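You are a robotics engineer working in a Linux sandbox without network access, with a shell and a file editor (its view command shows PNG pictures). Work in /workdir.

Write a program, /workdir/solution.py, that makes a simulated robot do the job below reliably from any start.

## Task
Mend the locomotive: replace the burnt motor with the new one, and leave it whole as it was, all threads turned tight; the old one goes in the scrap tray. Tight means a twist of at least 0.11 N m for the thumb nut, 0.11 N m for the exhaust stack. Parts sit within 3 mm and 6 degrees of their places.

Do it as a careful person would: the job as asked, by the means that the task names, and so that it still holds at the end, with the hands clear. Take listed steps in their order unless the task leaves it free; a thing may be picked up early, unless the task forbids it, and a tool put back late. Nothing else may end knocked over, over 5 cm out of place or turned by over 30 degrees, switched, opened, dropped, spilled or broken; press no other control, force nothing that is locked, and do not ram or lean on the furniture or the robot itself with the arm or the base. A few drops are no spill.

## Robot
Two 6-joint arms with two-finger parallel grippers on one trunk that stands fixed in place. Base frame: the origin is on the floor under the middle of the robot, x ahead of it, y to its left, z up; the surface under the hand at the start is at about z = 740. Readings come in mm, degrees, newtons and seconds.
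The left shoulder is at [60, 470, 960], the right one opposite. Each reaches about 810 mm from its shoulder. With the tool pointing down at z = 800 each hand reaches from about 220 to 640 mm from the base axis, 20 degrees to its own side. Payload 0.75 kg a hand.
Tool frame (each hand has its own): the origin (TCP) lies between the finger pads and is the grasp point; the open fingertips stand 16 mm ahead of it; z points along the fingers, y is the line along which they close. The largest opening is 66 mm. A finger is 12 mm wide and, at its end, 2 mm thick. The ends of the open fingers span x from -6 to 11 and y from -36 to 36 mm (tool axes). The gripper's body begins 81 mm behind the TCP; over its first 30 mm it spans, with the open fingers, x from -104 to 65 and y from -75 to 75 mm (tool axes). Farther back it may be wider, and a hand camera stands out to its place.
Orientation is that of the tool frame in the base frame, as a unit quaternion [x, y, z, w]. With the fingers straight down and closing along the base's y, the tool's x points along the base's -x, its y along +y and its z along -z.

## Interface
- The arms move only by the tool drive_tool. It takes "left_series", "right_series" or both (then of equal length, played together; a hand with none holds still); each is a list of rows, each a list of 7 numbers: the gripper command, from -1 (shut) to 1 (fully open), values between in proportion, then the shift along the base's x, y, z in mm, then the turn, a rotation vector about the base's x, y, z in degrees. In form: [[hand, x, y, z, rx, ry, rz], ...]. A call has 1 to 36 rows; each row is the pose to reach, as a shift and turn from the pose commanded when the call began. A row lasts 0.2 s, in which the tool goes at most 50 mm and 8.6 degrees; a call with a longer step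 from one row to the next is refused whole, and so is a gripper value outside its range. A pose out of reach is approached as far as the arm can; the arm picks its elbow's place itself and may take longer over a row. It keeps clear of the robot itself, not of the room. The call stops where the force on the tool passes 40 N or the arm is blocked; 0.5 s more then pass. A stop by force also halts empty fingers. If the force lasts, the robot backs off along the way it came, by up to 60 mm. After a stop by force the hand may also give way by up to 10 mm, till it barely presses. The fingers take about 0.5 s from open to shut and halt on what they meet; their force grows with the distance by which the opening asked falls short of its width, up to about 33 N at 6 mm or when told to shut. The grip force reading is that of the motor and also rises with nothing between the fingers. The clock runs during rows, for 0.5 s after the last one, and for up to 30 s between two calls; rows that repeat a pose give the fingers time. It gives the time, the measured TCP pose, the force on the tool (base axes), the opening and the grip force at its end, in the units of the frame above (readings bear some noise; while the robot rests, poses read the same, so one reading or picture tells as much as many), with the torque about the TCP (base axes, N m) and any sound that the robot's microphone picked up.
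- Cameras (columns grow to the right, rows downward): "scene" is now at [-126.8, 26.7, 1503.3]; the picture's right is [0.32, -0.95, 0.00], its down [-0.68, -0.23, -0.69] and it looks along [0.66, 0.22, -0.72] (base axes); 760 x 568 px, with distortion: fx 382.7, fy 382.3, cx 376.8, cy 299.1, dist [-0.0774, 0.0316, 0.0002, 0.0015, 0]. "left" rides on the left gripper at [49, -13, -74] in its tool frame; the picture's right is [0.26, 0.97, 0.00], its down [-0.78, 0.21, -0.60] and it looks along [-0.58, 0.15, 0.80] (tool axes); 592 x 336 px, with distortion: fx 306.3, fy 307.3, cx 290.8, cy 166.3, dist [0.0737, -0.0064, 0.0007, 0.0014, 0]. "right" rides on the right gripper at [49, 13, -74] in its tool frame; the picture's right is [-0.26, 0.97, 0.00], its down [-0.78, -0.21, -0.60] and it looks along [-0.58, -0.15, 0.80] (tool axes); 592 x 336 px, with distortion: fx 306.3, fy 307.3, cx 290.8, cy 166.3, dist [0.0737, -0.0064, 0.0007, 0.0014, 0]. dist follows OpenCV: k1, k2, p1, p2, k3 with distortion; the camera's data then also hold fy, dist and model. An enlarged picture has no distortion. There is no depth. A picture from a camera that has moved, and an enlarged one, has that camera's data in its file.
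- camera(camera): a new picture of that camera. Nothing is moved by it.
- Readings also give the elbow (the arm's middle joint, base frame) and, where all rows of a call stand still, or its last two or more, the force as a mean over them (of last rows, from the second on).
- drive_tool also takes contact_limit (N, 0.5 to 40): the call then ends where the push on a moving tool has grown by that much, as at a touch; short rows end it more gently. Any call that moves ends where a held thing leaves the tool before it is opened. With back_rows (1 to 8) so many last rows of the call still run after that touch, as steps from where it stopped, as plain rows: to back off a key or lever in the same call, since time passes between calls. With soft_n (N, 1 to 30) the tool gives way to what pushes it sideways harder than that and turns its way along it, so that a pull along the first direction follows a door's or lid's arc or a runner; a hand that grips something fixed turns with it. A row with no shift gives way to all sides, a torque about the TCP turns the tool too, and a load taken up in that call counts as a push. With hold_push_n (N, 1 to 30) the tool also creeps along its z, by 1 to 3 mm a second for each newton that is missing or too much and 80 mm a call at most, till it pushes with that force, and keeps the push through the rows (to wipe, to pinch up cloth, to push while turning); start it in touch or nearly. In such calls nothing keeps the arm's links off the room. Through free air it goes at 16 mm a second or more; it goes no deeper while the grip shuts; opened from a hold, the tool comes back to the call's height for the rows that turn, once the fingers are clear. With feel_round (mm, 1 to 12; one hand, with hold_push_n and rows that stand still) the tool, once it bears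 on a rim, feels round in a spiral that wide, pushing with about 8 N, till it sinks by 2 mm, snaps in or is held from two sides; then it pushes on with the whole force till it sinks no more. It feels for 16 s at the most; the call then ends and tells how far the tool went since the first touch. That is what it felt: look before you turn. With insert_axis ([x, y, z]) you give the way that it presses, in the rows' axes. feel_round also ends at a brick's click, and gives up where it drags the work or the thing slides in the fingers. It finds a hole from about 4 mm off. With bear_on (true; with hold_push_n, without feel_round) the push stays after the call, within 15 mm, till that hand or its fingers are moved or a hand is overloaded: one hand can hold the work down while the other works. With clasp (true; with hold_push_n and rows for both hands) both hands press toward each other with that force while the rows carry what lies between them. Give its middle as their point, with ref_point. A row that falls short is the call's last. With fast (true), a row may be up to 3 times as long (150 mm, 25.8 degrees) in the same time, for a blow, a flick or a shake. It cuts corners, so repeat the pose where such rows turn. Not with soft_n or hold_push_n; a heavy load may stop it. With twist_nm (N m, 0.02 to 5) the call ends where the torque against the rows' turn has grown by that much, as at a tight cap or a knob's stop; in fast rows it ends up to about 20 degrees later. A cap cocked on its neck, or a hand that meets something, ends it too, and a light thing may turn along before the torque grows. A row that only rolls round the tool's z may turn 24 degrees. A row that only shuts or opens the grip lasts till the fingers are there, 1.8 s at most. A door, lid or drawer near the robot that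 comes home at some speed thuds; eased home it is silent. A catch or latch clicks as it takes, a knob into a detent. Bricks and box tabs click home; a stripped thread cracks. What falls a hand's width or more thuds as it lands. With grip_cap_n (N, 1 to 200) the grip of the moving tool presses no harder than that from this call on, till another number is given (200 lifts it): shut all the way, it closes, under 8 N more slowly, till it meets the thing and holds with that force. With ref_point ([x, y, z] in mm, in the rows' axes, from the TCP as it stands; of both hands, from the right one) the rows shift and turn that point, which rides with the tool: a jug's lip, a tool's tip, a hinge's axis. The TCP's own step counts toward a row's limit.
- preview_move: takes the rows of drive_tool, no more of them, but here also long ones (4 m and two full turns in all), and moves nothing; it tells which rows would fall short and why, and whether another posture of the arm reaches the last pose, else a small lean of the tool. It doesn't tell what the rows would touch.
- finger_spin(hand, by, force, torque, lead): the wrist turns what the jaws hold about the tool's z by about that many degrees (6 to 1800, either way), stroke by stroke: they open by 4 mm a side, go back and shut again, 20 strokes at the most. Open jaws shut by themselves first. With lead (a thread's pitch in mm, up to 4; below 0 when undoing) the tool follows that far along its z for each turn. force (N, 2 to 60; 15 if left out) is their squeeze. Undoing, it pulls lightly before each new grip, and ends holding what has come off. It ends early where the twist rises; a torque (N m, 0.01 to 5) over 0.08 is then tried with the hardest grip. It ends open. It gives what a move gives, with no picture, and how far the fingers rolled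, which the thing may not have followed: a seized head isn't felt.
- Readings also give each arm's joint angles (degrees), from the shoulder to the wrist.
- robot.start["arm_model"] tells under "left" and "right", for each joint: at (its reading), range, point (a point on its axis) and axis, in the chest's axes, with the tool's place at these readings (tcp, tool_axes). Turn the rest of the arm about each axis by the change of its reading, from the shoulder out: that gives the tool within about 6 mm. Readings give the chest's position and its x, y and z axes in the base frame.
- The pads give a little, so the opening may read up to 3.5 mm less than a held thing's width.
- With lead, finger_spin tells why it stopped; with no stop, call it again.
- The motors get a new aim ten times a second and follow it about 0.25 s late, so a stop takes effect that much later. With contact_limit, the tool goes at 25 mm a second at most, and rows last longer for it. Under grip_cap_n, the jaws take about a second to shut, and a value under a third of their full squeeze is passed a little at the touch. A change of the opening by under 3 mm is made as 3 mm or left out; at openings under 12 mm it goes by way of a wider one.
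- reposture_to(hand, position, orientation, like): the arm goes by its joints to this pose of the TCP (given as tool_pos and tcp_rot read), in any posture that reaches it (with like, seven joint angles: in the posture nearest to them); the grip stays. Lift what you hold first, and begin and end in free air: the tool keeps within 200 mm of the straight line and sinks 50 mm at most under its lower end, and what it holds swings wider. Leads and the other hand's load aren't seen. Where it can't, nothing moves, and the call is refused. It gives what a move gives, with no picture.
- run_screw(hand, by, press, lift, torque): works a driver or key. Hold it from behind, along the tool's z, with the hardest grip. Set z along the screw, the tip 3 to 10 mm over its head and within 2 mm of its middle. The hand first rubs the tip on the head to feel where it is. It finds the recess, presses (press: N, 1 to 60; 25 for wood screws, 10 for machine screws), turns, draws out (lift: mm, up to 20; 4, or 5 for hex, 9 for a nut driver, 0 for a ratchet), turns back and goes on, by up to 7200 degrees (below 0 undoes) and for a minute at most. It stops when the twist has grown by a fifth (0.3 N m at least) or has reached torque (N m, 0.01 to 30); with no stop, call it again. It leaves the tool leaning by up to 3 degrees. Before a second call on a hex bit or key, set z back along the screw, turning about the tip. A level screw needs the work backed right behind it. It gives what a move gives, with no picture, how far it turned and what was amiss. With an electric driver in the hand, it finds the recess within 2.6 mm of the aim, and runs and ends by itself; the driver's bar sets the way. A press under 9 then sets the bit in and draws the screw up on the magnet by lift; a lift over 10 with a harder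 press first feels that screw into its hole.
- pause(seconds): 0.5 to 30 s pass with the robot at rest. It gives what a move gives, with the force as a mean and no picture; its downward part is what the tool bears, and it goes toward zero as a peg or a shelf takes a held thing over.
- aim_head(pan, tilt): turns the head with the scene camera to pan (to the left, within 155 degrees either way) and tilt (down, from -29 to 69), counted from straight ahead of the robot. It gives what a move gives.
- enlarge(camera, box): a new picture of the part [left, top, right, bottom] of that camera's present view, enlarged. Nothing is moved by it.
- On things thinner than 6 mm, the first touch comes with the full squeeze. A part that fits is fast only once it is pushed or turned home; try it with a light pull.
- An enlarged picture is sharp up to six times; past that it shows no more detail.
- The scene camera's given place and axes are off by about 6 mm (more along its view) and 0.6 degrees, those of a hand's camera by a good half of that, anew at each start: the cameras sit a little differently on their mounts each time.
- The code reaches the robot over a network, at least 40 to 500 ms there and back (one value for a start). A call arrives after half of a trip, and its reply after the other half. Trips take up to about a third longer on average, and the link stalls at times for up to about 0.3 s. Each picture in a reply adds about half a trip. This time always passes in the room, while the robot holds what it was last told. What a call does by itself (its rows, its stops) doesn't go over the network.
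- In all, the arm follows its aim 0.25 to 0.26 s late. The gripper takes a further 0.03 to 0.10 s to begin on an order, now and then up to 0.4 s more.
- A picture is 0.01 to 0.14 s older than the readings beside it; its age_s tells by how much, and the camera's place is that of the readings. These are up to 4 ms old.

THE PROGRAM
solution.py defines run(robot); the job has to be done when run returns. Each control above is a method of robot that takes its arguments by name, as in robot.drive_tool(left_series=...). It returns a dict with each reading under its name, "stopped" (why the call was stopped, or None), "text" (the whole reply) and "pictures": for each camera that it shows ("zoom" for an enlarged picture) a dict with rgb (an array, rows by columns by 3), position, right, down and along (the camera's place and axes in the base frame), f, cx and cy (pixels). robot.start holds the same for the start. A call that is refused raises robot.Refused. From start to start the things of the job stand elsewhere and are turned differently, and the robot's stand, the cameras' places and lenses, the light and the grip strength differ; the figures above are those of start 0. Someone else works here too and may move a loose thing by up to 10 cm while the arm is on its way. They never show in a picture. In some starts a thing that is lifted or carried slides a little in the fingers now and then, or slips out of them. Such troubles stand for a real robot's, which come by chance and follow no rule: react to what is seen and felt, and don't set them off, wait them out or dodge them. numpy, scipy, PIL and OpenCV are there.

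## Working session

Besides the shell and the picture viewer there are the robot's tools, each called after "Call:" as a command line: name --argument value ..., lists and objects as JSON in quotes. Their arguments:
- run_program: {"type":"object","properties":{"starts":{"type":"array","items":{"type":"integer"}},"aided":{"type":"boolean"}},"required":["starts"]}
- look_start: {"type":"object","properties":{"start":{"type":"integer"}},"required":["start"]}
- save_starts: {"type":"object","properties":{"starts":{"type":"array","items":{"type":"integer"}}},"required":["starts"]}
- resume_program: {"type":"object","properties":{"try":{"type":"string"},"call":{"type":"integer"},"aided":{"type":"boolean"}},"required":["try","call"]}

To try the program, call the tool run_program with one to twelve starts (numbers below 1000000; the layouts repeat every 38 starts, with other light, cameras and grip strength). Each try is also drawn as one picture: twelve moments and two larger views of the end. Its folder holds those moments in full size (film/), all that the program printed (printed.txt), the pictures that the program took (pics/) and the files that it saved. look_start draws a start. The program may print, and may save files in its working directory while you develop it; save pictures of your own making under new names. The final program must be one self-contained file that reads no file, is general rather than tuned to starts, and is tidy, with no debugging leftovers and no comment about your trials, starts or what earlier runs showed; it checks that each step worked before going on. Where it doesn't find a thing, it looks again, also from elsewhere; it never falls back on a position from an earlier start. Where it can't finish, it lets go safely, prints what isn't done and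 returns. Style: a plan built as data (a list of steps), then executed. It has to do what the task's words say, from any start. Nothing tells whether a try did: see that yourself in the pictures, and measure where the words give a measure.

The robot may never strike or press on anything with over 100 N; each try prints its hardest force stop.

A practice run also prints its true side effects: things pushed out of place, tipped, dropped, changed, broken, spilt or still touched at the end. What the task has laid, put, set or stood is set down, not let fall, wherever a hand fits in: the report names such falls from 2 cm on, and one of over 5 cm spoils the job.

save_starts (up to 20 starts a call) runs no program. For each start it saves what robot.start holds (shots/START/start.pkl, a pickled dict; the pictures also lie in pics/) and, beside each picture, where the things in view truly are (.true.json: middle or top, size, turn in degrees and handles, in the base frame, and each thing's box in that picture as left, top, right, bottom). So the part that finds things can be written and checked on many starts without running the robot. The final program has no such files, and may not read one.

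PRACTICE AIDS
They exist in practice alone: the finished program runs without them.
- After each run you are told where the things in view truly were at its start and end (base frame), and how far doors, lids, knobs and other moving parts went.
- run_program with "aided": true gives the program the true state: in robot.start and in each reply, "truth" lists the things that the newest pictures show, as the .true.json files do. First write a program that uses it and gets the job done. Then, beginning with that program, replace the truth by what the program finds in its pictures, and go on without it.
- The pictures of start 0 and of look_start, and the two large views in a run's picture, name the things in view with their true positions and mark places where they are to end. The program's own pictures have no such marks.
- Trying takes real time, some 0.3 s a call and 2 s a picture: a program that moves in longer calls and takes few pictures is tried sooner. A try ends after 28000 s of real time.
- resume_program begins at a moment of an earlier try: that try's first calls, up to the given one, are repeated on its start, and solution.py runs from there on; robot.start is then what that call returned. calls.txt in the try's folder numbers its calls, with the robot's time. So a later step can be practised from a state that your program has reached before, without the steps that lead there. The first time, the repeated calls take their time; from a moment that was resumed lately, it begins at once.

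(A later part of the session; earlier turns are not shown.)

```bash
cd /workdir && cat dev/world.py
```

```text
from arm import *
from parts import *


# ---------------------------------------------------------------- what is where

PLANAR = np.array([1, 1, 0.02, 0.01, 0.01, 1])
SEEN, GLIMPSED = 0.45, 0.35         # shares of a thing's outline that a picture has to show


def match(view, things, names, pivot, sigma, **options):
    """Fit the named things, as one rigid group, to the picture."""
    return fit(view, list(things.values()), [k for k, name in enumerate(things) if name in names], pivot, sigma, **options)


def fingers(tool, gap):
    return {s: (shape, tool @ pose((0, s * gap / 2, 0))) for s, shape in FINGERS.items()}


def frame_round(view, point, radius):
    """A box of the picture that holds a ball round the point."""
    size = np.array([view.width, view.height])
    half = size * np.clip(radius * view.f / np.linalg.norm(point - view.pose[:3, 3]) / view.width, 1 / 12, 0.5)
    middle = np.clip(view.project(point), half, size - half)
    return [round(v) for v in (*(middle - half), *(middle + half))]


def peaks(view, colour, radius, background, allowed, count=4):
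    """The patches that look most like this colour would on grey, as (likeness, middle); their radius is in pixels."""
    wanted = tones(colour) - tones(GREY)
    miss = np.linalg.norm((view.tones - background - wanted) * (0.5, 1, 1), axis=2) / np.linalg.norm(wanted * (0.5, 1, 1))
    likeness = cv2.GaussianBlur((np.exp(-2 * miss ** 2) * allowed).astype(np.float32), (0, 0), radius / 2)
    tops = np.argwhere((likeness == cv2.dilate(likeness, np.ones((2 * int(radius) + 1,) * 2))) & (likeness > 0.15))
    return sorted(((likeness[y, x], (x, y)) for y, x in tops), reverse=True)[:count]


def difference(view, earlier):
    """How much each pixel of a close-up differs from an earlier close-up of the same camera."""
    before = cv2.warpPerspective(earlier.tones, view.K @ np.linalg.inv(earlier.K), (view.width, view.height), borderMode=cv2.BORDER_REPLICATE)
    return np.linalg.norm(cv2.GaussianBlur(view.tones - before, (0, 0), 2), axis=2)


def turned(T, part):
    """The poses in which a part looks as it does at T."""
    return [T @ pose(rotation=rot((0, 0, yaw))) for yaw in part.likeness]


def resting_poses(part):
    """How a part can rest with its mark over the origin of a level surface."""
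    period = 360 / len(part.likeness)
    turns = [rot((0, 0, yaw)) @ rot((0, tilt, 0)) for tilt in (0, *part.tumbles) for yaw in ROUND if tilt % 180 or yaw < period]
    return [pose((*-(R @ part.mark)[:2], -(part.shape.corners @ R[2]).min()), R) for R in turns]


def tilt_of(T):
    return math.degrees(math.acos(np.clip(T[2, 2], -1, 1)))


def upright(T):
    return tilt_of(T) < 20


def underside(name, T):
    """The height of a part's lowest point."""
    return apply(T, PARTS[name].shape.corners)[:, 2].min()


class World:
    """Where the things are, in the work frame, and the ways to see it."""

    def __init__(self, robot, hands):
        self.robot, self.hands = robot, hands
        self.at = {name: pose(part.place) for name, part in PARTS.items() if name not in ("new motor", "tray")}
        self.fitted = set(self.at)      # the parts that sit in their places on the chassis
        self.scrapped = set()           # the parts that lie in the tray
        self.last_seen = {}             # where the parts were whose places are not known ...
        self.last_tiles = {}            # ... and how the board looked then
        self.refuted = []               # (name, pose) of what a hand's camera did not bear out
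        self.held = None                # (hand, name, the part's pose in the tool frame)
        self.scene = None               # the scene camera's whole view ...
        self.tiles = []                 # ... and its latest close-ups of the board

    def things(self, hand=None, tool=None):
        things = {"board": (BOARD, np.eye(4)), "chassis": (CHASSIS, np.eye(4))}
        things.update({name: (PARTS[name].shape, T) for name, T in self.at.items()})
        if hand:
            tool = hand.pose if tool is None else tool
            things.update(fingers(tool, hand.gap))
            if self.held:
                things[self.held[1]] = (PARTS[self.held[1]].shape, tool @ self.held[2])
        return things

    @property
    def loco(self):
        return {"chassis", *self.fitted}

    @property
    def loose(self):
        return set(PARTS) - self.fitted - self.scrapped - {self.held and self.held[1]}

    def forget(self, name):
        self.last_seen[name], self.last_tiles[name] = self.at.pop(name), self.tiles
        return self.last_seen[name]

    # ---- with the scene camera

    def close_up(self, point, radius):
        box = frame_round(self.scene, np.asarray(point, float), radius)
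        view = View(self.robot.enlarge(camera="scene", box=box)["pictures"]["zoom"])
        view.pose = self.scene.pose
        return view

    def move_frame(self, motion):
        self.scene.pose = inv(motion) @ self.scene.pose
        for hand in self.hands:
            hand.frame = hand.frame @ motion

    def find_loco(self):
        """Find the locomotive, and lay the work frame on it."""
        for pan, tilt in ((0, 52), (25, 48), (-25, 48)):
            self.robot.aim_head(pan=pan, tilt=tilt)
            self.tiles, self.last_tiles = [], {}
            self.scene = View(self.robot.camera(camera="scene")["pictures"]["scene"])
            pixels = np.stack(np.meshgrid(np.arange(self.scene.width), np.arange(self.scene.height)), -1)
            below = self.scene.on_level(pixels, 830).reshape(*pixels.shape[:2], 3)
            in_reach = (np.abs(below[..., :2] - (430, 0)) < (230, 400)).all(-1)
            radius = 40 * self.scene.f / 900
            for _, (x, y) in peaks(self.scene, GREEN, radius, np.median(self.scene.tones, axis=(0, 1)), in_reach):
                view = self.close_up(below[y, x], 330)
                for yaw in sorted(ROUND, key=lambda yaw: min(yaw, 360 - yaw)):
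                    frame = pose((*below[y, x, :2], 0), rot((0, 0, yaw)))
                    view.pose = inv(frame) @ self.scene.pose
                    found = match(view, self.things(), self.loco | {"board"}, (0, 0, 800), (40, 40, 8, 0.5, 0.5, 12),
                                  reach=70, turns=(-12, -6, 0, 6, 12))
                    if found.score > GLIMPSED - 0.1:
                        self.move_frame(frame @ twist(found.x * (1, 1, 0, 0, 0, 1), np.zeros(3)))
                        found = match(self.close_up((0, 0, 780), 330), self.things(), self.loco | {"board"}, (0, 0, 780),
                                      (6, 6, 6, 0.6, 0.6, 0.6), reach=20)
                        self.scene.pose = inv(found.motion) @ self.scene.pose
                        return
        raise Trouble("the locomotive is not to be seen")

    def follow_loco(self, view):
        """Keep the work frame on the locomotive, should it have been moved with or on its board."""
        for spread, options in ((4, dict(reach=12)), (50, dict(reach=180, turns=range(-15, 16, 5), tries=6))):
            found = match(view, self.things(), self.loco | {"board"}, (0, 0, 780), spread * PLANAR * (1, 1, 1, 1, 1, 0.25), **options)
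            if found.score > GLIMPSED:
                self.move_frame(found.motion)
                view.pose = self.scene.pose
                found = match(view, self.things(), self.loco, (0, 0, 790), 2 * PLANAR, reach=12)
                return self.move_frame(found.motion if found.score > GLIMPSED else np.eye(4))
        raise Trouble("the board is not where it was")

    def survey(self, wanted=()):
        """See where the loose things lie now, and look for the wanted ones. One that is found nowhere is taken to be hidden where it was."""
        tiles = {y: self.close_up((-30, y, 760), 220) for y in (0, -230, 230)}
        self.follow_loco(tiles[0])
        for view in tiles.values():
            view.pose = self.scene.pose
        unseen = {}
        for name in sorted(self.loose & set(self.at)):
            view = tiles[min(tiles, key=lambda y: abs(y - self.at[name][1, 3]))]
            score, T = self.confirm(view, name, self.at[name])
            if score < GLIMPSED:
                unseen[name] = self.forget(name)
            else:
                self.at[name] = T
        self.tiles = list(tiles.values())
        for name in sorted({*wanted, *unseen} & self.loose - set(self.at), reverse=True):
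            if not self.search(self.tiles, name) and name in unseen:
                self.at[name] = unseen[name]

    def confirm(self, view, name, T, spread=6.0):
        """How well a part is seen to rest near T, and its pose there."""
        part = PARTS[name]
        things = {**self.things(), name: (part.shape, T)}
        middle = apply(T, part.mark)
        turns = (0,) if part.likeness == ROUND and abs(T[2, 2]) > 0.9 else (-2 * spread, 0, 2 * spread)
        reach = 2 * spread * view.f / np.linalg.norm(middle - view.pose[:3, 3])
        found = match(view, things, {name}, middle, spread * PLANAR, reach=reach, turns=turns)
        return (found.score if found.count > 15 else 0.0), found.motion @ T

    def search(self, views, name):
        """Look for a loose part in these pictures: on the bare board, in its place, then on other tops. Notes it if it is found."""
        best = GLIMPSED
        for guesses in (self.guesses(views, name, [GREY]), self.guesses_in_place(views, name), self.guesses(views, name, TOP_COLOURS)):
            for view, poses in guesses:
                for T in poses:
                    score, T = self.confirm(view, name, T, 8.0)
                    score *= self.likelihood(name, T) * view.inside(view.project(apply(T, PARTS[name].shape.corners))).mean()
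                    if score > best and self.is_free(name, T):
                        best, self.at[name] = score, T
                if best > SEEN:
                    return True
        return best > GLIMPSED

    def likelihood(self, name, T):
        """A weight for a pose: a part rather stands than lies, points the way it did, and is not where it was looked for in vain."""
        turned_round = len(PARTS[name].likeness) == 1 and T[:2, 1] @ self.last_seen[name][:2, 1] < 0
        refuted = any(other == name and np.linalg.norm(T[:3, 3] - at[:3, 3]) < 8 and T[:3, 2] @ at[:3, 2] > 0.9 for other, at in self.refuted)
        return (1 if upright(T) else 0.9) * (0.7 if turned_round else 1) * (0.7 if refuted else 1)

    def suspect(self, name, bodies, points):
        """Whether a lost part may be at these points: it was near, or the scene camera does not show them as it did."""
        if not self.last_tiles.get(name):
            return np.ones(points.shape[:-1], bool)
        rays = points - self.scene.pose[:3, 3]
        distance = np.linalg.norm(rays, axis=-1)
        depth = cast(bodies, self.scene.pose[:3, 3], (rays / distance[..., None]).reshape(-1, 3))[0].reshape(distance.shape)
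        same = np.zeros(distance.shape, bool)
        for tile, earlier in zip(self.tiles, self.last_tiles[name]):
            pixels = tile.project(points)
            same |= tile.inside(pixels) & (sample(difference(tile, earlier), pixels) < 0.1)
        near = np.linalg.norm((points - apply(self.last_seen[name], PARTS[name].mark))[..., :2], axis=-1) < 40
        return ~same | (depth < distance - 5) | (near & (underside(name, self.last_seen[name]) < OVER_BOARD))

    def guesses(self, views, name, colours):
        """For the patches in a part's colour on the tops that have these colours: the picture, and how the part might rest there."""
        part, bodies, patches = PARTS[name], [body for other, body in self.things().items() if other != name], []
        for view in views:
            small = np.stack(np.meshgrid(np.arange(2, view.width, 4), np.arange(2, view.height, 4)), -1)
            eye, rays = view.pose[:3, 3], view.rays(small)
            depth, shades, _ = cast(bodies, eye, rays)
            board, tops = ((np.abs(shades[:, None] - among).max(-1) < 1).any(-1).reshape(small.shape[:2]) for among in ([GREY], colours))
            if board.sum() > 200:
                background = np.median(view.tones[2::4, 2::4][board], axis=0)
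                tops &= self.suspect(name, bodies, (eye + rays * (np.minimum(depth, 3000)[:, None] - 10)).reshape(*board.shape, 3))
                tops = cv2.resize(tops.astype(np.uint8), (view.width, view.height), interpolation=cv2.INTER_NEAREST)
                radius = 0.4 * np.ptp(part.bounds, axis=0).min() * view.f * -view.pose[2, 2] / (view.pose[2, 3] - BOARD_TOP)
                patches += [(likeness, pixel, view) for likeness, pixel in peaks(view, part.colour, radius, background, tops)]
        for _, pixel, view in sorted(patches, key=lambda patch: -patch[0])[:4]:
            poses = [pose((*view.on_level(pixel, level + apply(T, part.mark)[2])[0, :2], level)) @ T
                     for level in TOP_LEVELS for T in resting_poses(part)]
            yield view, [T for T in poses if self.is_borne(name, T)]

    def guesses_in_place(self, views, name):
        if PARTS[name].place:
            yield from ((view, [pose(PARTS[name].place)]) for view in views if view.inside(view.project(PARTS[name].place), 60))

    def is_borne(self, name, T):
        """Whether there is a top right under a part at T."""
        bodies = [body for other, body in self.things().items() if other != name]
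        depth = cast(bodies, np.r_[apply(T, PARTS[name].mark)[:2], 1000], np.array([[0, 0, -1.0]]))[0][0]
        return abs(1000 - depth - underside(name, T)) < 1.5

    def is_free(self, name, T):
        """Whether a part at T is not just another one that is known to be there."""
        marks = [apply(at, PARTS[other].mark) for other, at in self.at.items() if other != name]
        return np.linalg.norm(np.subtract(marks, apply(T, PARTS[name].mark)), axis=1).min() > 14

    def off_place(self, name):
        """How far across a part is from its place on the chassis."""
        return np.linalg.norm((self.at[name][:3, 3] - PARTS[name].place)[:2])

    def on_chassis(self, name):
        return underside(name, self.at[name]) > OVER_BOARD

    def check_fitted(self, name):
        """Count a part as fitted if it is seen in its place."""
        view = self.close_up((0, 0, 810), 170)
        self.follow_loco(view)
        view.pose = self.scene.pose
        place = min(turned(pose(PARTS[name].place), PARTS[name]), key=lambda T: abs(offset(T, self.at[name])[5]))
        score, seen = self.confirm(view, name, place, 3.0)
        miss = offset(place, seen)
        if score < GLIMPSED or np.linalg.norm(miss[:2]) > 2.4 or abs(miss[5]) > 3:
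            return False
        self.at[name] = place
        self.fitted.add(name)
        return True

    def check_scrapped(self, name):
        """Count a part as scrapped if something dark is seen in the red tray."""
        if "tray" not in self.at:
            return False
        tray = self.at["tray"]
        view = self.close_up(tray[:3, 3], 110)
        inside = np.stack(np.meshgrid(np.arange(-40, 41), np.arange(-50, 51), [22]), -1)[:, :, 0]
        redness = sample(view.tones, view.project(apply(tray, inside)))[..., 1]
        if np.mean(redness < 0.5 * np.median(redness)) > 0.025:
            self.scrapped.add(name)
        return name in self.scrapped

    # ---- with a hand's camera

    def calibrate(self, hand):
        """Find how the camera sits on the hand, from the fingers in its picture."""
        view = hand.view()
        view.pose = hand.stated_mount
        things = {**fingers(np.eye(4), hand.gap), "backdrop": (BACKDROP, np.eye(4))}
        found = match(view, things, set(FINGERS), (0, 0, 0), (3, 3, 3, 0.3, 0.3, 0.3), reach=30)
        if found.score < 0.7:
            raise Trouble(f"the {hand.name} camera does not show its fingers")
        hand.mount = inv(found.motion) @ hand.stated_mount

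    def sight_loco(self, hand, view, things, needed=True):
        """The locomotive's motion against where the hand takes it to be."""
        sigma = 1.5 * np.maximum(np.sqrt(np.diag(hand.pose_doubt())), (1, 1, 1, 0.4, 0.4, 0.4))
        pivot = hand.pose[:3, 3]
        found = match(view, things, self.loco, pivot, sigma, reach=15, tries=2)
        if needed and found.score < SEEN:
            wide = match(view, things, self.loco | {"board"}, pivot, np.maximum(sigma, (6, 6, 6, 2, 2, 2)),
                         reach=45, turns=(-6, -4, -2, 0, 2, 4, 6), tries=5)
            found = max(found, wide, key=lambda f: f.score)
        if needed and found.score < GLIMPSED:
            raise Trouble(f"the {hand.name} camera does not find the locomotive")
        return found

    def take_bearings(self, hand, needed=True):
        """Correct the hand's pose by what its camera sees of the locomotive; a held part may hide it where it is not needed."""
        view = hand.view()
        found = self.sight_loco(hand, view, self.things(hand), needed)
        if found.score > GLIMPSED and found.count > 60:
            hand.learn(inv(found.motion) @ hand.pose, found.info)
        view.pose = hand.pose @ hand.mount
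        return view

    def sight(self, hand, view, name, T, sigma):
        """The fit of a part near T to a picture that may show the hand's fingers, or None."""
        part = PARTS[name]
        middle = apply(T, (0, 0, part.hold))
        reach = 3 * sigma[0] * view.f / np.linalg.norm(middle - view.pose[:3, 3])
        found = match(view, {**self.things(hand), name: (part.shape, T)}, {name}, middle, sigma, reach=reach, turns=(-sigma[5], 0, sigma[5]))
        return found if found.score > GLIMPSED - 0.07 and found.count > 25 else None

    def sight_loose(self, hand, view, name, T):
        """The pose of a loose part that should be near T; if it is not there, its place is forgotten."""
        tilt = 3 if underside(name, T) > OVER_BOARD else 0.7
        found, farther = (self.sight(hand, view, name, T, (spread, spread, 2.5, tilt, tilt, turn)) for spread, turn in ((4, 4), (14, 10)))
        if not found or (farther and farther.score > found.score + 0.1 and np.linalg.norm((farther.x - found.x)[:2]) > 3):
            self.refuted.append((name, self.forget(name)))
            raise Trouble(f"the {name} is not where it was")
        return found.motion @ T

    def sight_held(self, view):
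        """See how the held part sits in the fingers; returns the covariance of that."""
        hand, name, grip = self.held
        tilt = 0.7 if PARTS[name].thread else 4
        found = self.sight(hand, view, name, hand.pose @ grip, (2.5, 2.5, 2.5, tilt, tilt, tilt))
        if not found:
            return np.diag([4, 4, 4, 1, 1, 1.0])
        self.held = hand, name, inv(hand.pose) @ found.motion @ hand.pose @ grip
        return found.doubt(view)

    def sight_over_place(self):
        """See where the held part hangs over the locomotive, with the hand's camera and the scene camera."""
        hand = self.held[0]
        doubt = self.sight_held(self.take_bearings(hand, needed=False)) + hand.pose_doubt()
        _, name, grip = self.held
        view = self.close_up((0, 0, 840), 150)
        loco = match(view, self.things(hand), self.loco, (0, 0, 790), 2 * PLANAR, reach=8)
        view.pose = inv(loco.motion) @ view.pose
        found = self.sight(hand, view, name, hand.pose @ grip, (2, 2, 2, 0.7, 0.7, 1.5))
        if found and loco.score > GLIMPSED - 0.07:
            x = doubt @ np.linalg.solve(doubt + found.doubt(view), found.x)
            self.held = hand, name, inv(hand.pose) @ twist(x, found.pivot) @ hand.pose @ grip

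    def height_over_place(self, hand, name, grip):
        """How far a gripped part is seen to be over its place, be the locomotive lifted along or not."""
        view, T = hand.view(), hand.pose @ grip
        found = self.sight(hand, view, name, T, (2, 2, 2, 0.7, 0.7, 0.7))
        things = self.things(hand)
        things["gripped"] = things.pop(name)[0], T
        loco = self.sight_loco(hand, view, things)
        return (inv(loco.motion) @ (found.motion @ T if found else T))[2, 3] - PARTS[name].place[2]
```

```bash
cd /workdir && cat dev/job.py | sed -n 1,330p
```

```text
from world import *
import copy
import functools
import itertools


# ---------------------------------------------------------------- ways to move

REACH, FULL_REACH = 585.0, 595.0        # from shoulder to wrist: with ease, and at most
PITCHES = [sign * pitch for pitch in (0, 6, 12, 18, 26, 34, 42, 48, 56, 66, 78, 90, 102, 114, 132, 138) for sign in (1, -1)][1:]
FINE_LEAN, MOST_LEAN = 45.0, 60.0       # of the tool from the vertical: for fine work, and at all
GRASP_SHIFTS = ((0, 0), (0, 3), (8, 0))         # for a fallen part: toward its foot, and back along the tool
STROKE = 153.0              # the last joint turns a thread from this angle to its opposite
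SKEW = 0.955                # the angle between the tool's z and the line from the wrist to the pads
RESISTING, TIGHT, ENOUGH = 0.1, 0.21, 0.15      # N m: a thread begins to bear; it is tight; it will do where the fingers slip
FREE_HEIGHT = 4.5           # how far over its place a part rests on its thread's start
ATTEMPTS = 5


def lattice(x, y, z, spacing):
    axes = [np.linspace(low, high, math.ceil((high - low) / spacing) + 1) for low, high in (x, y, z)]
    return np.stack(np.meshgrid(*axes), -1).reshape(-1, 3)


FINGER_POINTS = np.vstack([lattice((np.interp(z, (-70, 16), (-32, -0.5)), np.interp(z, (-70, -43, -30, 16), (27, 25, 19, 9.4))),
                                   (np.interp(z, (-30, 16), (4, 0)), np.interp(z, (-43, -30, 16), (46, 22, 2))), (z, z), 7)
                           for z in (16, 10, 4, -2, -8, -14, -20, -26, -32, -38, -44, -56, -70)])
BODY_POINTS = np.vstack([lattice((-104, 65), (-75, 75), (z, z), 14) for z in (-81, -111)] + [lattice((30, 74), (-38, 38), (-74, -56), 18)])


@functools.lru_cache
def gripper_points(*gaps):
    return np.vstack([(FINGER_POINTS + (0, gap / 2, 0)) * (1, s, 1) for s in (-1, 1) for gap in gaps] + [BODY_POINTS])


def box_distance(points, bounds):
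    return np.linalg.norm(np.maximum(np.maximum(bounds[0] - points, points - bounds[1]), 0), axis=-1)


def rolled(grasp, angle):
    """A grasp turned about the line from the wrist to the pads."""
    return grasp @ twist(np.r_[0, 0, 0, rot((0, SKEW, 0)) @ (0, 0, angle)], PAD)


@dataclass
class Move:
    name: str
    hand: Hand
    grasp: np.ndarray           # the tool's pose in the part's frame
    start: np.ndarray           # the part's poses
    end: np.ndarray
    prepares: bool = False      # whether it only makes another move possible


class Planner:
    """Chooses hands, grasps, resting places and ways."""

    def __init__(self, world):
        self.world = world
        self.care = 1.0         # scales the room that the gripper has to have

    def clearance(self, points, without=None):
        """How far each point is from the nearest thing."""
        distances = [box_distance(points, bounds) for bounds in FIXED_BOXES] + [box_distance(apply(self.world.hands[0].frame, points), TRUNK)]
        distances += [box_distance(apply(inv(T), points), PARTS[name].bounds) for name, T in self.world.at.items() if name != without]
        return np.min(distances, axis=0)

    def allows(self, hand, tool, name, room):
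        """Whether the hand can open, close and lift the part at this pose; the room it needs grows from the fingertips back."""
        part = PARTS[name]
        if abs(tool[2, 1]) > 0.25 or max(hand.stretch(tool), hand.stretch(raised(tool, part.lift))) > REACH:
            return False
        points = gripper_points(part.opening, part.width - 2)
        if (self.clearance(apply(tool, points), name) < 0.01 + self.care * room * (16 - points[:, 2])).any():
            return False
        try:
            rolls = [abs(hand.joints_for(raised(tool, height))[5]) for height in (0, part.lift + 40)]
            return max(rolls) < 165 - 0.5 * (180 - tilt_of(tool))
        except Trouble:
            return False

    def poses_allowed(self, hand, name, grasp, places, parking=False):
        """Those poses of a part, at the first place that has any, in which the hand can hold it; the easiest first.

        For parking there has to be room to spare; otherwise the hand's camera has to look down on the work.
        """
        for room, place in itertools.product((0.14, 0.08) if parking else (0.05,), places):
            poses = [T for T in turned(place, PARTS[name])
                     if (parking or (T @ grasp @ hand.mount)[2, 2] < -0.32) and self.allows(hand, T @ grasp, name, room)]
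            if poses:
                return sorted(poses, key=lambda T: abs(hand.joints_for(T @ grasp)[5]))
        return []

    def grasps(self, name, source, tilt, lean=MOST_LEAN):
        """The hands and grasps that can take a part at the source and bring it to this tilt, with its pose; the most upright first."""
        part = PARTS[name]
        leans = {pitch: max(abs(abs(pitch) - angle) for angle in (tilt_of(source), tilt)) for pitch in PITCHES}
        pitches = [pitch for pitch in sorted(leans, key=leans.get) if leans[pitch] < lean]
        hands = sorted(self.world.hands, key=lambda hand: np.linalg.norm(hand.shoulder - source[:3, 3]))
        for pitch, hand, spin, (down, back) in itertools.product(pitches, hands, part.spins, GRASP_SHIFTS[:1 if upright(source) else None]):
            grasp = pose((0, 0, part.hold - down), downward(spin) @ rot((0, pitch, 0))) @ pose(-PAD - (0, 0, back))
            for start in self.poses_allowed(hand, name, grasp, [source])[:1]:
                yield hand, grasp, start

    def deliver(self, name, grasps, places, prepares=False):
        """The move with the first of these grasps that serves at one of the places, or None."""
        for hand, grasp, start in grasps:
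            for end in self.poses_allowed(hand, name, grasp, places, underside(name, places[0]) < OVER_BOARD):
                return Move(name, hand, grasp, start, end, prepares)
        return None

    def transfer(self, name, source, places, prepares=False):
        grasps = self.grasps(name, source, tilt_of(places[0]), MOST_LEAN if prepares else FINE_LEAN)
        return self.deliver(name, grasps, places, prepares)

    def onto_stud(self, name, source):
        """The move of a threaded part to its place, gripped for the first stroke, or None."""
        hand, grasp = self.screwing(name)
        grasp = rolled(grasp, -STROKE)
        starts = self.poses_allowed(hand, name, grasp, [source])
        return Move(name, hand, grasp, starts[0], pose(PARTS[name].place)) if starts else None

    def stopover(self, name, plan_from):
        """A move that stands a part on the board, if it can be where a plan can be made; else one that lays it ready for that; or None."""
        source, spots, rests = self.world.at[name], self.spots(name, 40), resting_poses(PARTS[name])
        righting, laying = (list(self.grasps(name, source, tilt)) for tilt in (0, 90))
        if not righting and not laying:
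            return None
        stands = [T for T in rests if upright(T)][::3]
        good = list(itertools.islice((spot @ T for spot in spots for T in stands if plan_from(spot @ T)), 8))
        if not upright(source):
            good += [spot @ T for spot in spots[:16] for T in stands]
        move = good and self.deliver(name, righting, good, True)
        for T in (spot @ T for spot in spots[:8] for T in rests if abs(tilt_of(T) - 90) < 5):
            if move or not good:
                break
            move = self.transfer(name, T, good, True) and self.deliver(name, laying, [T], True)
        return move or None

    def clearing(self, name):
        """The move of a loose neighbour that gives a part more room, or None."""
        middle = apply(self.world.at[name], PARTS[name].mark)

        def distance(other, T):
            return box_distance(apply(inv(T), middle), PARTS[other].bounds)

        neighbours = {other: distance(other, T) for other, T in self.world.at.items() if other in self.world.loose - {name, "tray"}}
        for other in sorted(neighbours, key=neighbours.get):
            spots = [T for T in self.spots(other) if distance(other, T) > 120] if neighbours[other] < 100 else []
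            move = spots and self.transfer(other, self.world.at[other], spots, True)
            if move:
                return move
        return None

    def first_of(self, *plans):
        """The first of these plans that can be made; each comes with the care that it is made with."""
        for plan, care in plans:
            self.care = care
            result = plan()
            if result:
                return result
        raise Trouble("no hand has the room or the reach")

    def next_move(self, name, plan_from):
        """The planned move of a part from where it is, or else one that prepares it."""
        direct = functools.partial(plan_from, self.world.at[name])
        stopover, clearing = functools.partial(self.stopover, name, plan_from), functools.partial(self.clearing, name)
        return self.first_of((direct, 1), (stopover, 1), (direct, 0.6), (stopover, 0.6), (clearing, 1), (direct, 0.2), (stopover, 0.2))

    def spots(self, name, spacing=15):
        """Places on the board for a part: the roomy ones first, and of those the near ones."""
        bounds = PARTS[name].bounds
        spots = lattice(np.add(BOARD_X, (12, -12)) - bounds[:, 0], np.add(BOARD_Y, (12, -12)) - bounds[:, 1], (BOARD_TOP, BOARD_TOP), spacing)
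        others = [(BLOCK_BOX, 40), (CHASSIS_BOX, 60 + 0.6 * bounds[1, 2])]
        for other, T in self.world.at.items():
            if other != name and other not in self.world.fitted:
                corners = apply(T, PARTS[other].shape.corners)
                tallest = max(bounds[1, 2], corners[:, 2].max() - BOARD_TOP)
                others.append((np.array([corners.min(0), corners.max(0)]), (60 if other in ("tray", "new motor") else 30) + 0.6 * tallest))
        room = np.min([box_distance(spots[:, :2], (area - bounds[::-1])[:, :2]) / wanted for area, wanted in others], axis=0)
        from_trunk = apply(self.world.hands[0].frame, spots)[:, 0] + bounds[0, 0] - TRUNK[1, 0]
        cost = np.linalg.norm(spots - PARTS[name].place, axis=1) + 0.5 * np.maximum(spots[:, 0], -60)
        cost += 600 * np.maximum(1 - room, 0) + 25 * np.maximum(45 - from_trunk, 0)
        poses = [pose(spots[k]) for k in np.argsort(cost) if room[k] > 0.15 and from_trunk[k] > 20]
        if not poses:
            raise Trouble(f"there is no room for the {name}")
        return poses

    def spot_for(self, hand, name, grasp):
        """The part's pose at the best spot at which this grasp can stand it, or else lay it."""
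        fallen = [spot @ T for spot in self.spots(name, 40) for T in resting_poses(PARTS[name]) if not upright(T)]
        stand, lay = (functools.partial(self.poses_allowed, hand, name, grasp, places, True) for places in (self.spots(name), fallen))
        return self.first_of((stand, 1), (stand, 0.6), (stand, 0.2), (lay, 1), (lay, 0.2))[0]

    def screwing(self, name):
        """The hand for a threaded part, and its grasp in the middle of a stroke: upright, or leant as far as reach asks."""
        part = PARTS[name]
        hand = min(self.world.hands, key=lambda hand: np.linalg.norm(hand.shoulder - part.place))
        away = part.place - hand.shoulder
        for lean in np.arange(0, 15, 0.5):
            turn = downward(math.degrees(math.atan2(away[1], away[0]))) @ rot((0, -lean - SKEW, 0))
            grasp = pose((0, 0, part.hold + 0.12 * lean), turn) @ pose(-PAD)
            if hand.stretch(raised(pose(part.place) @ grasp, part.entry + 2)) < FULL_REACH:
                return hand, grasp
        raise Trouble(f"no hand reaches the {name}")

    def way(self, hand, T):
        """The corners of the lowest way to T that goes up, across and down, clear of everything."""
        points = gripper_points(hand.gap)
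        if self.world.held:
            _, name, grip = self.world.held
            points = np.vstack([points, apply(grip, lattice(*PARTS[name].bounds.T, 12))])
        start = hand.pose
        for level in np.arange(min(max(start[2, 3], T[2, 3]), 930), 1150, 15):
            up, over = (raised(end, max(0, level - end[2, 3])) for end in (start, T))
            path = hand.line(hand.joints_for(up), over, 18)
            if all(self.clearance(apply(hand.pose_at(q), points)).min() > 12 for q in path):
                return [corner for corner, end in ((up, start), (over, T)) if corner[2, 3] > end[2, 3] + 2] + [T]
        raise Trouble("there is no clear way")

    def viewpoint(self, hand, T, target):
        """The pose at or beside T from which the camera tells best where the target on the locomotive is."""
        view, rated = copy.copy(hand.last_view), []
        for shift in lattice((-65, 65), (-65, 65), (0, 0), 65):
            tool = pose(shift) @ T
            things = self.world.things(hand, tool)
            view.pose = tool @ hand.mount
            points, normal, _, _ = outline(view, list(things.values()), [k for k, name in enumerate(things) if name in self.world.loco], 10)
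            J = jacobian(view, points, normal, target) if len(points) else np.zeros((0, 6))
            doubt = math.sqrt(np.trace(np.linalg.inv(J.T @ J / 9 + np.eye(6) / 9)[:3, :3]))
            rated.append((doubt + 0.003 * np.linalg.norm(shift) + 0.2 * max(0, hand.stretch(tool) - FULL_REACH), tool))
        return min(rated, key=lambda r: r[0])[1]


# ---------------------------------------------------------------- the work

class Mender:
    """The steps of the job. Each of them can be taken up again from wherever it broke off."""

    def __init__(self, robot):
        self.hands = [Hand(robot, name) for name in ("left", "right")]
        self.world = World(robot, self.hands)
        self.planner = Planner(self.world)
        self.undone = {name: 0.0 for name, part in PARTS.items() if part.thread}      # degrees from tight

    def travel(self, hand, T):
        for corner in self.planner.way(hand, T):
            hand.move(corner)

    def rest_pose(self, hand):
        return inv(hand.frame) @ pose((330, 500 * hand.side, 1060), downward())

    def busy_hands(self):
        return [hand for hand in self.hands if np.linalg.norm(offset(hand.pose, self.rest_pose(hand))[:3]) > 40]

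    def rest(self):
        for hand in self.busy_hands():
            self.travel(hand, self.rest_pose(hand))
            hand.restate()

    # ---- taking and leaving

    def take(self, hand, name, T, grasp):
        """Close the fingers on a part that is at T."""
        part, world = PARTS[name], self.world
        over = apply(T, part.shape.corners)[:, 2].max() - apply(T @ grasp, PAD)[2] + 26
        if abs(hand.gap - part.opening) > 3:
            hand.set_gap(part.opening)
        self.travel(hand, raised(T @ grasp, over))
        for _ in range(3):
            if name in world.fitted:
                world.take_bearings(hand)
            else:
                T = world.sight_loose(hand, hand.view(), name, T)
            miss = offset(hand.pose, raised(T @ grasp, over))
            if np.linalg.norm(miss[:2]) < 4 and np.linalg.norm(miss[3:]) < 1.2:
                break
            hand.move(raised(T @ grasp, over))
        world.at[name] = T
        goal = apply(T @ grasp, PAD)
        hand.ease(goal + (0, 0, over - 8), PAD, 1.0, 0.1)
        hand.plumb(goal, PAD, 7)
        hand.ease(goal, PAD, 1.0, 0.5)
        hand.set_gap(0)
        if not -4 < hand.gap - part.width < 1.5:
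            raise Trouble(f"the fingers did not close on the {name}")

    def pick_up(self, hand, name):
        """Lift a gripped part straight up, till it is clear."""
        world, start = self.world, hand.pose
        height = PARTS[name].lift if world.on_chassis(name) else 25
        world.held = hand, name, inv(start) @ world.forget(name)
        world.fitted.discard(name)
        hand.plumb(apply(start, PAD) + (0, 0, 16), PAD, 6)
        hand.move(raised(start, height), 12)

    def release(self, T):
        """Let go of the held part, which rests at T, and rise clear of it."""
        hand, name, _ = self.world.held
        self.world.held, self.world.at[name] = None, T
        self.withdraw(hand, name)

    def withdraw(self, hand, name):
        hand.restate()
        hand.set_gap(PARTS[name].opening)
        top = apply(self.world.at[name], PARTS[name].shape.corners)[:, 2].max()
        hand.move(raised(hand.pose, top - apply(hand.pose, PAD)[2] + 26), 10)

    def fetch(self, name, plan_from):
        """Pick up a part as planned from where it is, if need be after moves that prepare this; returns its planned end pose."""
        for _ in range(5):
            move = self.planner.next_move(name, plan_from)
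            self.take(move.hand, move.name, move.start, move.grasp)
            self.pick_up(move.hand, move.name)
            if not move.prepares:
                return move.end
            self.set_down(move.end)
            self.rest()
            self.world.survey()
        raise Trouble(f"the {name} does not lie right for any hand")

    def set_down(self, T, onto=None):
        """Stand the held part at T, on the board or on a loose thing."""
        world = self.world
        hand, name, grip = world.held
        self.travel(hand, raised(T @ inv(grip), 30))
        view = hand.view()
        world.sight_held(view)
        if onto:
            world.sight_loose(hand, view, onto, world.at[onto])
```

```bash
cd /workdir && cat dev/job.py | sed -n 330,620p
```

```text
            world.sight_loose(hand, view, onto, world.at[onto])
        grip = world.held[2]
        hand.move(raised(T @ inv(grip), 7), 8)
        hand.press(3)
        if (hand.pose @ grip)[2, 3] > T[2, 3] + 6:
            raise Trouble(f"the {name} does not come down")
        self.release(T)

    def hover(self, T, height, within):
        """Hold the part at this height over its place, where its pose is T."""
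        for _ in range(3):
            hand, _, grip = self.world.held
            hand.move(raised(T @ inv(grip), height), 12)
            self.world.sight_over_place()
            miss = offset(hand.pose @ self.world.held[2], T)
            if np.linalg.norm(miss[:2]) < within and np.linalg.norm(miss[3:5]) < 1.8 and abs(miss[5]) < 0.3 * within:
                return

    def seat(self, T):
        """Bring the held part down onto its place, where its pose is T."""
        world = self.world
        hand, name, grip = world.held
        part = PARTS[name]
        key = apply(T, part.key)
        home = key + (0, 0, FREE_HEIGHT if part.thread else 0)
        beside = pose(part.berth) @ T
        self.travel(hand, self.planner.viewpoint(hand, raised(beside @ inv(grip), part.lift), key))
        world.sight_held(world.take_bearings(hand))
        self.hover(beside, part.lift, 4)
        for _ in range(6):
            self.hover(beside, part.entry + 10, 2.5)
            point = apply(world.held[2], part.key)
            hand.ease(key + (0, 0, part.entry + 5), point, 0.35, 0.1)
            hand.plumb(home + (0, 0, 1), point, 3.5)
            hand.press(4)
            miss = apply(hand.pose, point) - home
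            if miss[2] < 2.8 and np.linalg.norm(miss[:2]) < 4:
                return
            hand.restate()
            hand.plumb(key + (*miss[:2], part.entry + 8), point)
        raise Trouble(f"the {name} does not go home")

    # ---- threads

    def stroke(self, hand, name, angle, **options):
        """Turn the gripped part about its thread, as far as the last joint allows; positive angles tighten."""
        start = hand.rolled
        end = np.clip(start + angle, -STROKE - 5, STROKE + 5)
        try:
            hand.roll(np.add(PARTS[name].place, (0, 0, PARTS[name].hold)), end - start, 17, **options)
        finally:
            self.undone[name] = max(0, self.undone[name] + start - hand.rolled)

    def grip_thread(self, hand, name, grasp, angle):
        """Take a threaded part on its stud, rolled by this angle from the middle of the stroke."""
        part = PARTS[name]
        self.take(hand, name, raised(pose(part.place), 3.0 * min(1, self.undone[name] / part.thread)), rolled(grasp, angle))

    def regrip(self, hand, name, grasp, angle):
        """Let go, roll back over the part and take it anew."""
        self.withdraw(hand, name)
        hand.roll(apply(hand.pose, PAD), angle - hand.rolled, 24)
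        self.grip_thread(hand, name, grasp, angle)

    def unscrew(self, hand, name, grasp):
        """Turn a threaded part till it is free of its stud; the last stroke begins where the thread still holds."""
        part = PARTS[name]
        self.grip_thread(hand, name, grasp, STROKE)
        for _ in range(16):
            remaining = part.thread - self.undone[name]
            self.stroke(hand, name, -min(2 * STROKE, remaining if remaining > 40 else math.inf))
            if self.undone[name] > part.thread + 1.6 * STROKE and self.comes_off(hand, name):
                return
            self.regrip(hand, name, grasp, STROKE)
        raise Trouble(f"the {name} does not come off")

    def comes_off(self, hand, name):
        """Lift a little: whether the gripped part leaves the chassis behind. If not, it is set back."""
        start, grip = apply(hand.pose, PAD), inv(hand.pose) @ raised(pose(PARTS[name].place), FREE_HEIGHT)
        hand.plumb(start + (0, 0, 6), PAD, 3)
        try:
            if self.world.height_over_place(hand, name, grip) > FREE_HEIGHT + 2.5:
                self.world.at[name] = hand.pose @ grip
                return True
        except Trouble as trouble:
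            print(f"Unsure whether the {name} is free: {trouble}.")
        hand.plumb(start, PAD, 3.5)
        return False

    def tighten(self, hand, name, grasp):
        """Turn a threaded part on; whether it came tight."""
        running = [0.12]
        for _ in range(13):
            self.stroke(hand, name, 2 * STROKE, twist_nm=RESISTING)
            resists = hand.stopped or hand.torque > np.median(running) + RESISTING
            if not resists:
                running.append(hand.torque)
            self.regrip(hand, name, grasp, -STROKE)
            if resists:
                if self.nip_up(hand, name, np.median(running)):
                    return True
                self.regrip(hand, name, grasp, -STROKE)
        return False

    def nip_up(self, hand, name, running):
        """Turn on in small steps; whether the twist, less that of free running, grew to that of a tight thread."""
        peak = 0.0
        for step in range(16):
            self.stroke(hand, name, 4 if step < 3 else 8)
            torque = hand.torque - running
            peak = max(peak, torque)
            if peak > TIGHT or (peak > ENOUGH and torque < peak - 0.08):
                return True
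            if step > 5 and peak < 0.5 * RESISTING:
                break
        return peak > ENOUGH

    # ---- the steps

    def get_ready(self, _):
        for hand in self.busy_hands():
            hand.move(self.rest_pose(hand))
            hand.restate()
        self.world.find_loco()
        self.world.survey(PARTS)
        for hand in self.hands:
            hand.set_gap(OPEN_GAP)
            self.travel(hand, pose((-150, 210 * hand.side, 900), downward()))
            self.world.calibrate(hand)
            for x, y, z, yaw in ((-130, 110, 960, -30), (-90, 40, 950, 0)):
                hand.move(pose((x, y * hand.side, z), downward(yaw * hand.side)))
                self.world.take_bearings(hand)
            self.rest()

    def set_aside(self, name):
        if not self.world.on_chassis(name):
            return
        spots = self.planner.spots(name)
        if name in self.undone and name in self.world.fitted:
            hand, grasp = self.planner.screwing(name)
            end = self.planner.spot_for(hand, name, rolled(grasp, -STROKE))
            self.unscrew(hand, name, grasp)
            self.pick_up(hand, name)
        else:
            end = self.fetch(name, lambda source: self.planner.transfer(name, source, spots))
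        self.set_down(end)

    def scrap(self, name):
        if "tray" not in self.world.at:
            self.look_for("tray")
        places = [self.world.at["tray"] @ pose((0, 0, TRAY_FLOOR))]
        if name not in self.world.scrapped:
            self.set_down(self.fetch(name, lambda source: self.planner.transfer(name, source, places)), "tray")
            self.rest()
        if not self.world.check_scrapped(name):
            raise Trouble(f"the {name} is not seen in the tray")

    def put_on(self, name):
        if name not in self.world.fitted:
            end = self.fetch(name, lambda source: self.planner.transfer(name, source, [pose(PARTS[name].place)]))
            self.seat(end)
            self.release(end)
            self.rest()
        if not self.world.check_fitted(name):
            raise Trouble(f"the {name} is not seen in its place")

    def screw_on(self, name):
        part, world = PARTS[name], self.world
        hand, grasp = self.planner.screwing(name)
        if name in world.fitted:
            self.grip_thread(hand, name, grasp, -STROKE)
        else:
            self.seat(self.fetch(name, lambda source: self.planner.onto_stud(name, source)))
            world.held, world.at[name], self.undone[name] = None, pose(part.place), part.thread
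            world.fitted.add(name)
        tight = self.tighten(hand, name, grasp)
        self.withdraw(hand, name)
        world.at[name] = pose(part.place)
        self.rest()
        if not tight or (self.undone[name] > 0.15 * part.thread and not world.check_fitted(name)):
            self.set_aside(name)
            raise Trouble(f"the {name} does not screw home")

    # ---- when things go wrong

    def look_for(self, name):
        """Search with the hands' cameras for a part that the scene camera does not show."""
        for hand in self.hands:
            for x, y, yaw in ((-60, 330, -90), (-150, 240, 0), (-150, 60, 0), (-60, 120, 90)):
                self.travel(hand, pose((x, y * hand.side, 990), downward(yaw * hand.side)))
                hand.set_gap(OPEN_GAP)
                if self.world.search([hand.view()], name):
                    return self.rest()
            self.rest()
        raise Trouble(f"the {name} is not to be found")

    def free_hands(self, name):
        """Stand a held part on the board, open the fingers and bring the hands to rest."""
        world = self.world
        if world.held and world.held[0].holds:
            hand, held, grip = world.held
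            hand.move(raised(hand.pose, PARTS[held].lift), 8)
            if "tray" not in world.at:
                world.survey(["tray"])
            self.set_down(self.planner.spot_for(hand, held, inv(grip)))
        world.held = None
        for hand in self.busy_hands():
            hand.set_gap(PARTS[name].opening if name in PARTS else OPEN_GAP)
            hand.move(raised(hand.pose, 50), 12)
        self.rest()

    def recover(self, name):
        """Free the hands, and see anew where the part and all else is."""
        world = self.world
        self.free_hands(name)
        if name not in PARTS:
            return
        world.fitted.discard(name)
        world.survey(PARTS)
        if name not in world.at and not (name == "burnt motor" and world.check_scrapped(name)):
            self.look_for(name)
        if name in self.undone and world.off_place(name) < 7:
            world.at[name] = pose(PARTS[name].place)
            world.fitted.add(name)
        elif name not in world.scrapped and world.off_place(name) < 4:
            world.check_fitted(name)

    def perform(self, action, name):
        """Do a step; after a trouble, sort things out and try again."""
        for attempt in range(ATTEMPTS):
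            try:
                if attempt:
                    self.recover(name)
                if name in PARTS and name not in {*self.world.at, *self.world.scrapped}:
                    self.look_for(name)
                action(self, name)
                self.rest()
                return self.world.survey()
            except Exception as trouble:        # a refusal of the robot, or a fit that breaks down, is met in the same way
                print(f"Trouble with the {name}: {trouble}.")
        raise Trouble(f"giving up on the {name}")

    def let_go(self, name):
        """Leave things safe: put down what is held, if need be where it is, and take the hands away."""
        for _ in range(2):
            try:
                return self.free_hands(name)
            except Exception as trouble:
                print(f"Trouble in letting go: {trouble}.")
                if self.world.held:
                    hand, self.world.held = self.world.held[0], None
                    hand.lower_till_touch()


PLAN = [
    (Mender.get_ready, "locomotive"),
    (Mender.set_aside, "cab"),
    (Mender.set_aside, "stack"),
    (Mender.set_aside, "bonnet"),
    (Mender.set_aside, "rear nut"),
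    (Mender.set_aside, "front nut"),
    (Mender.set_aside, "ballast"),
    (Mender.scrap, "burnt motor"),
    (Mender.put_on, "new motor"),
    (Mender.put_on, "ballast"),
    (Mender.screw_on, "front nut"),
    (Mender.screw_on, "rear nut"),
    (Mender.put_on, "bonnet"),
    (Mender.screw_on, "stack"),
    (Mender.put_on, "cab"),
]


def run(robot):
    mender = Mender(robot)
    for index, (action, name) in enumerate(PLAN):
        try:
            mender.perform(action, name)
        except Trouble:
            mender.let_go(name)
            print("Not done:", "; ".join(f"{action.__name__.replace('_', ' ')}: {name}" for action, name in PLAN[index:]))
            return
    print("The motor is replaced and the locomotive is whole again.")
```

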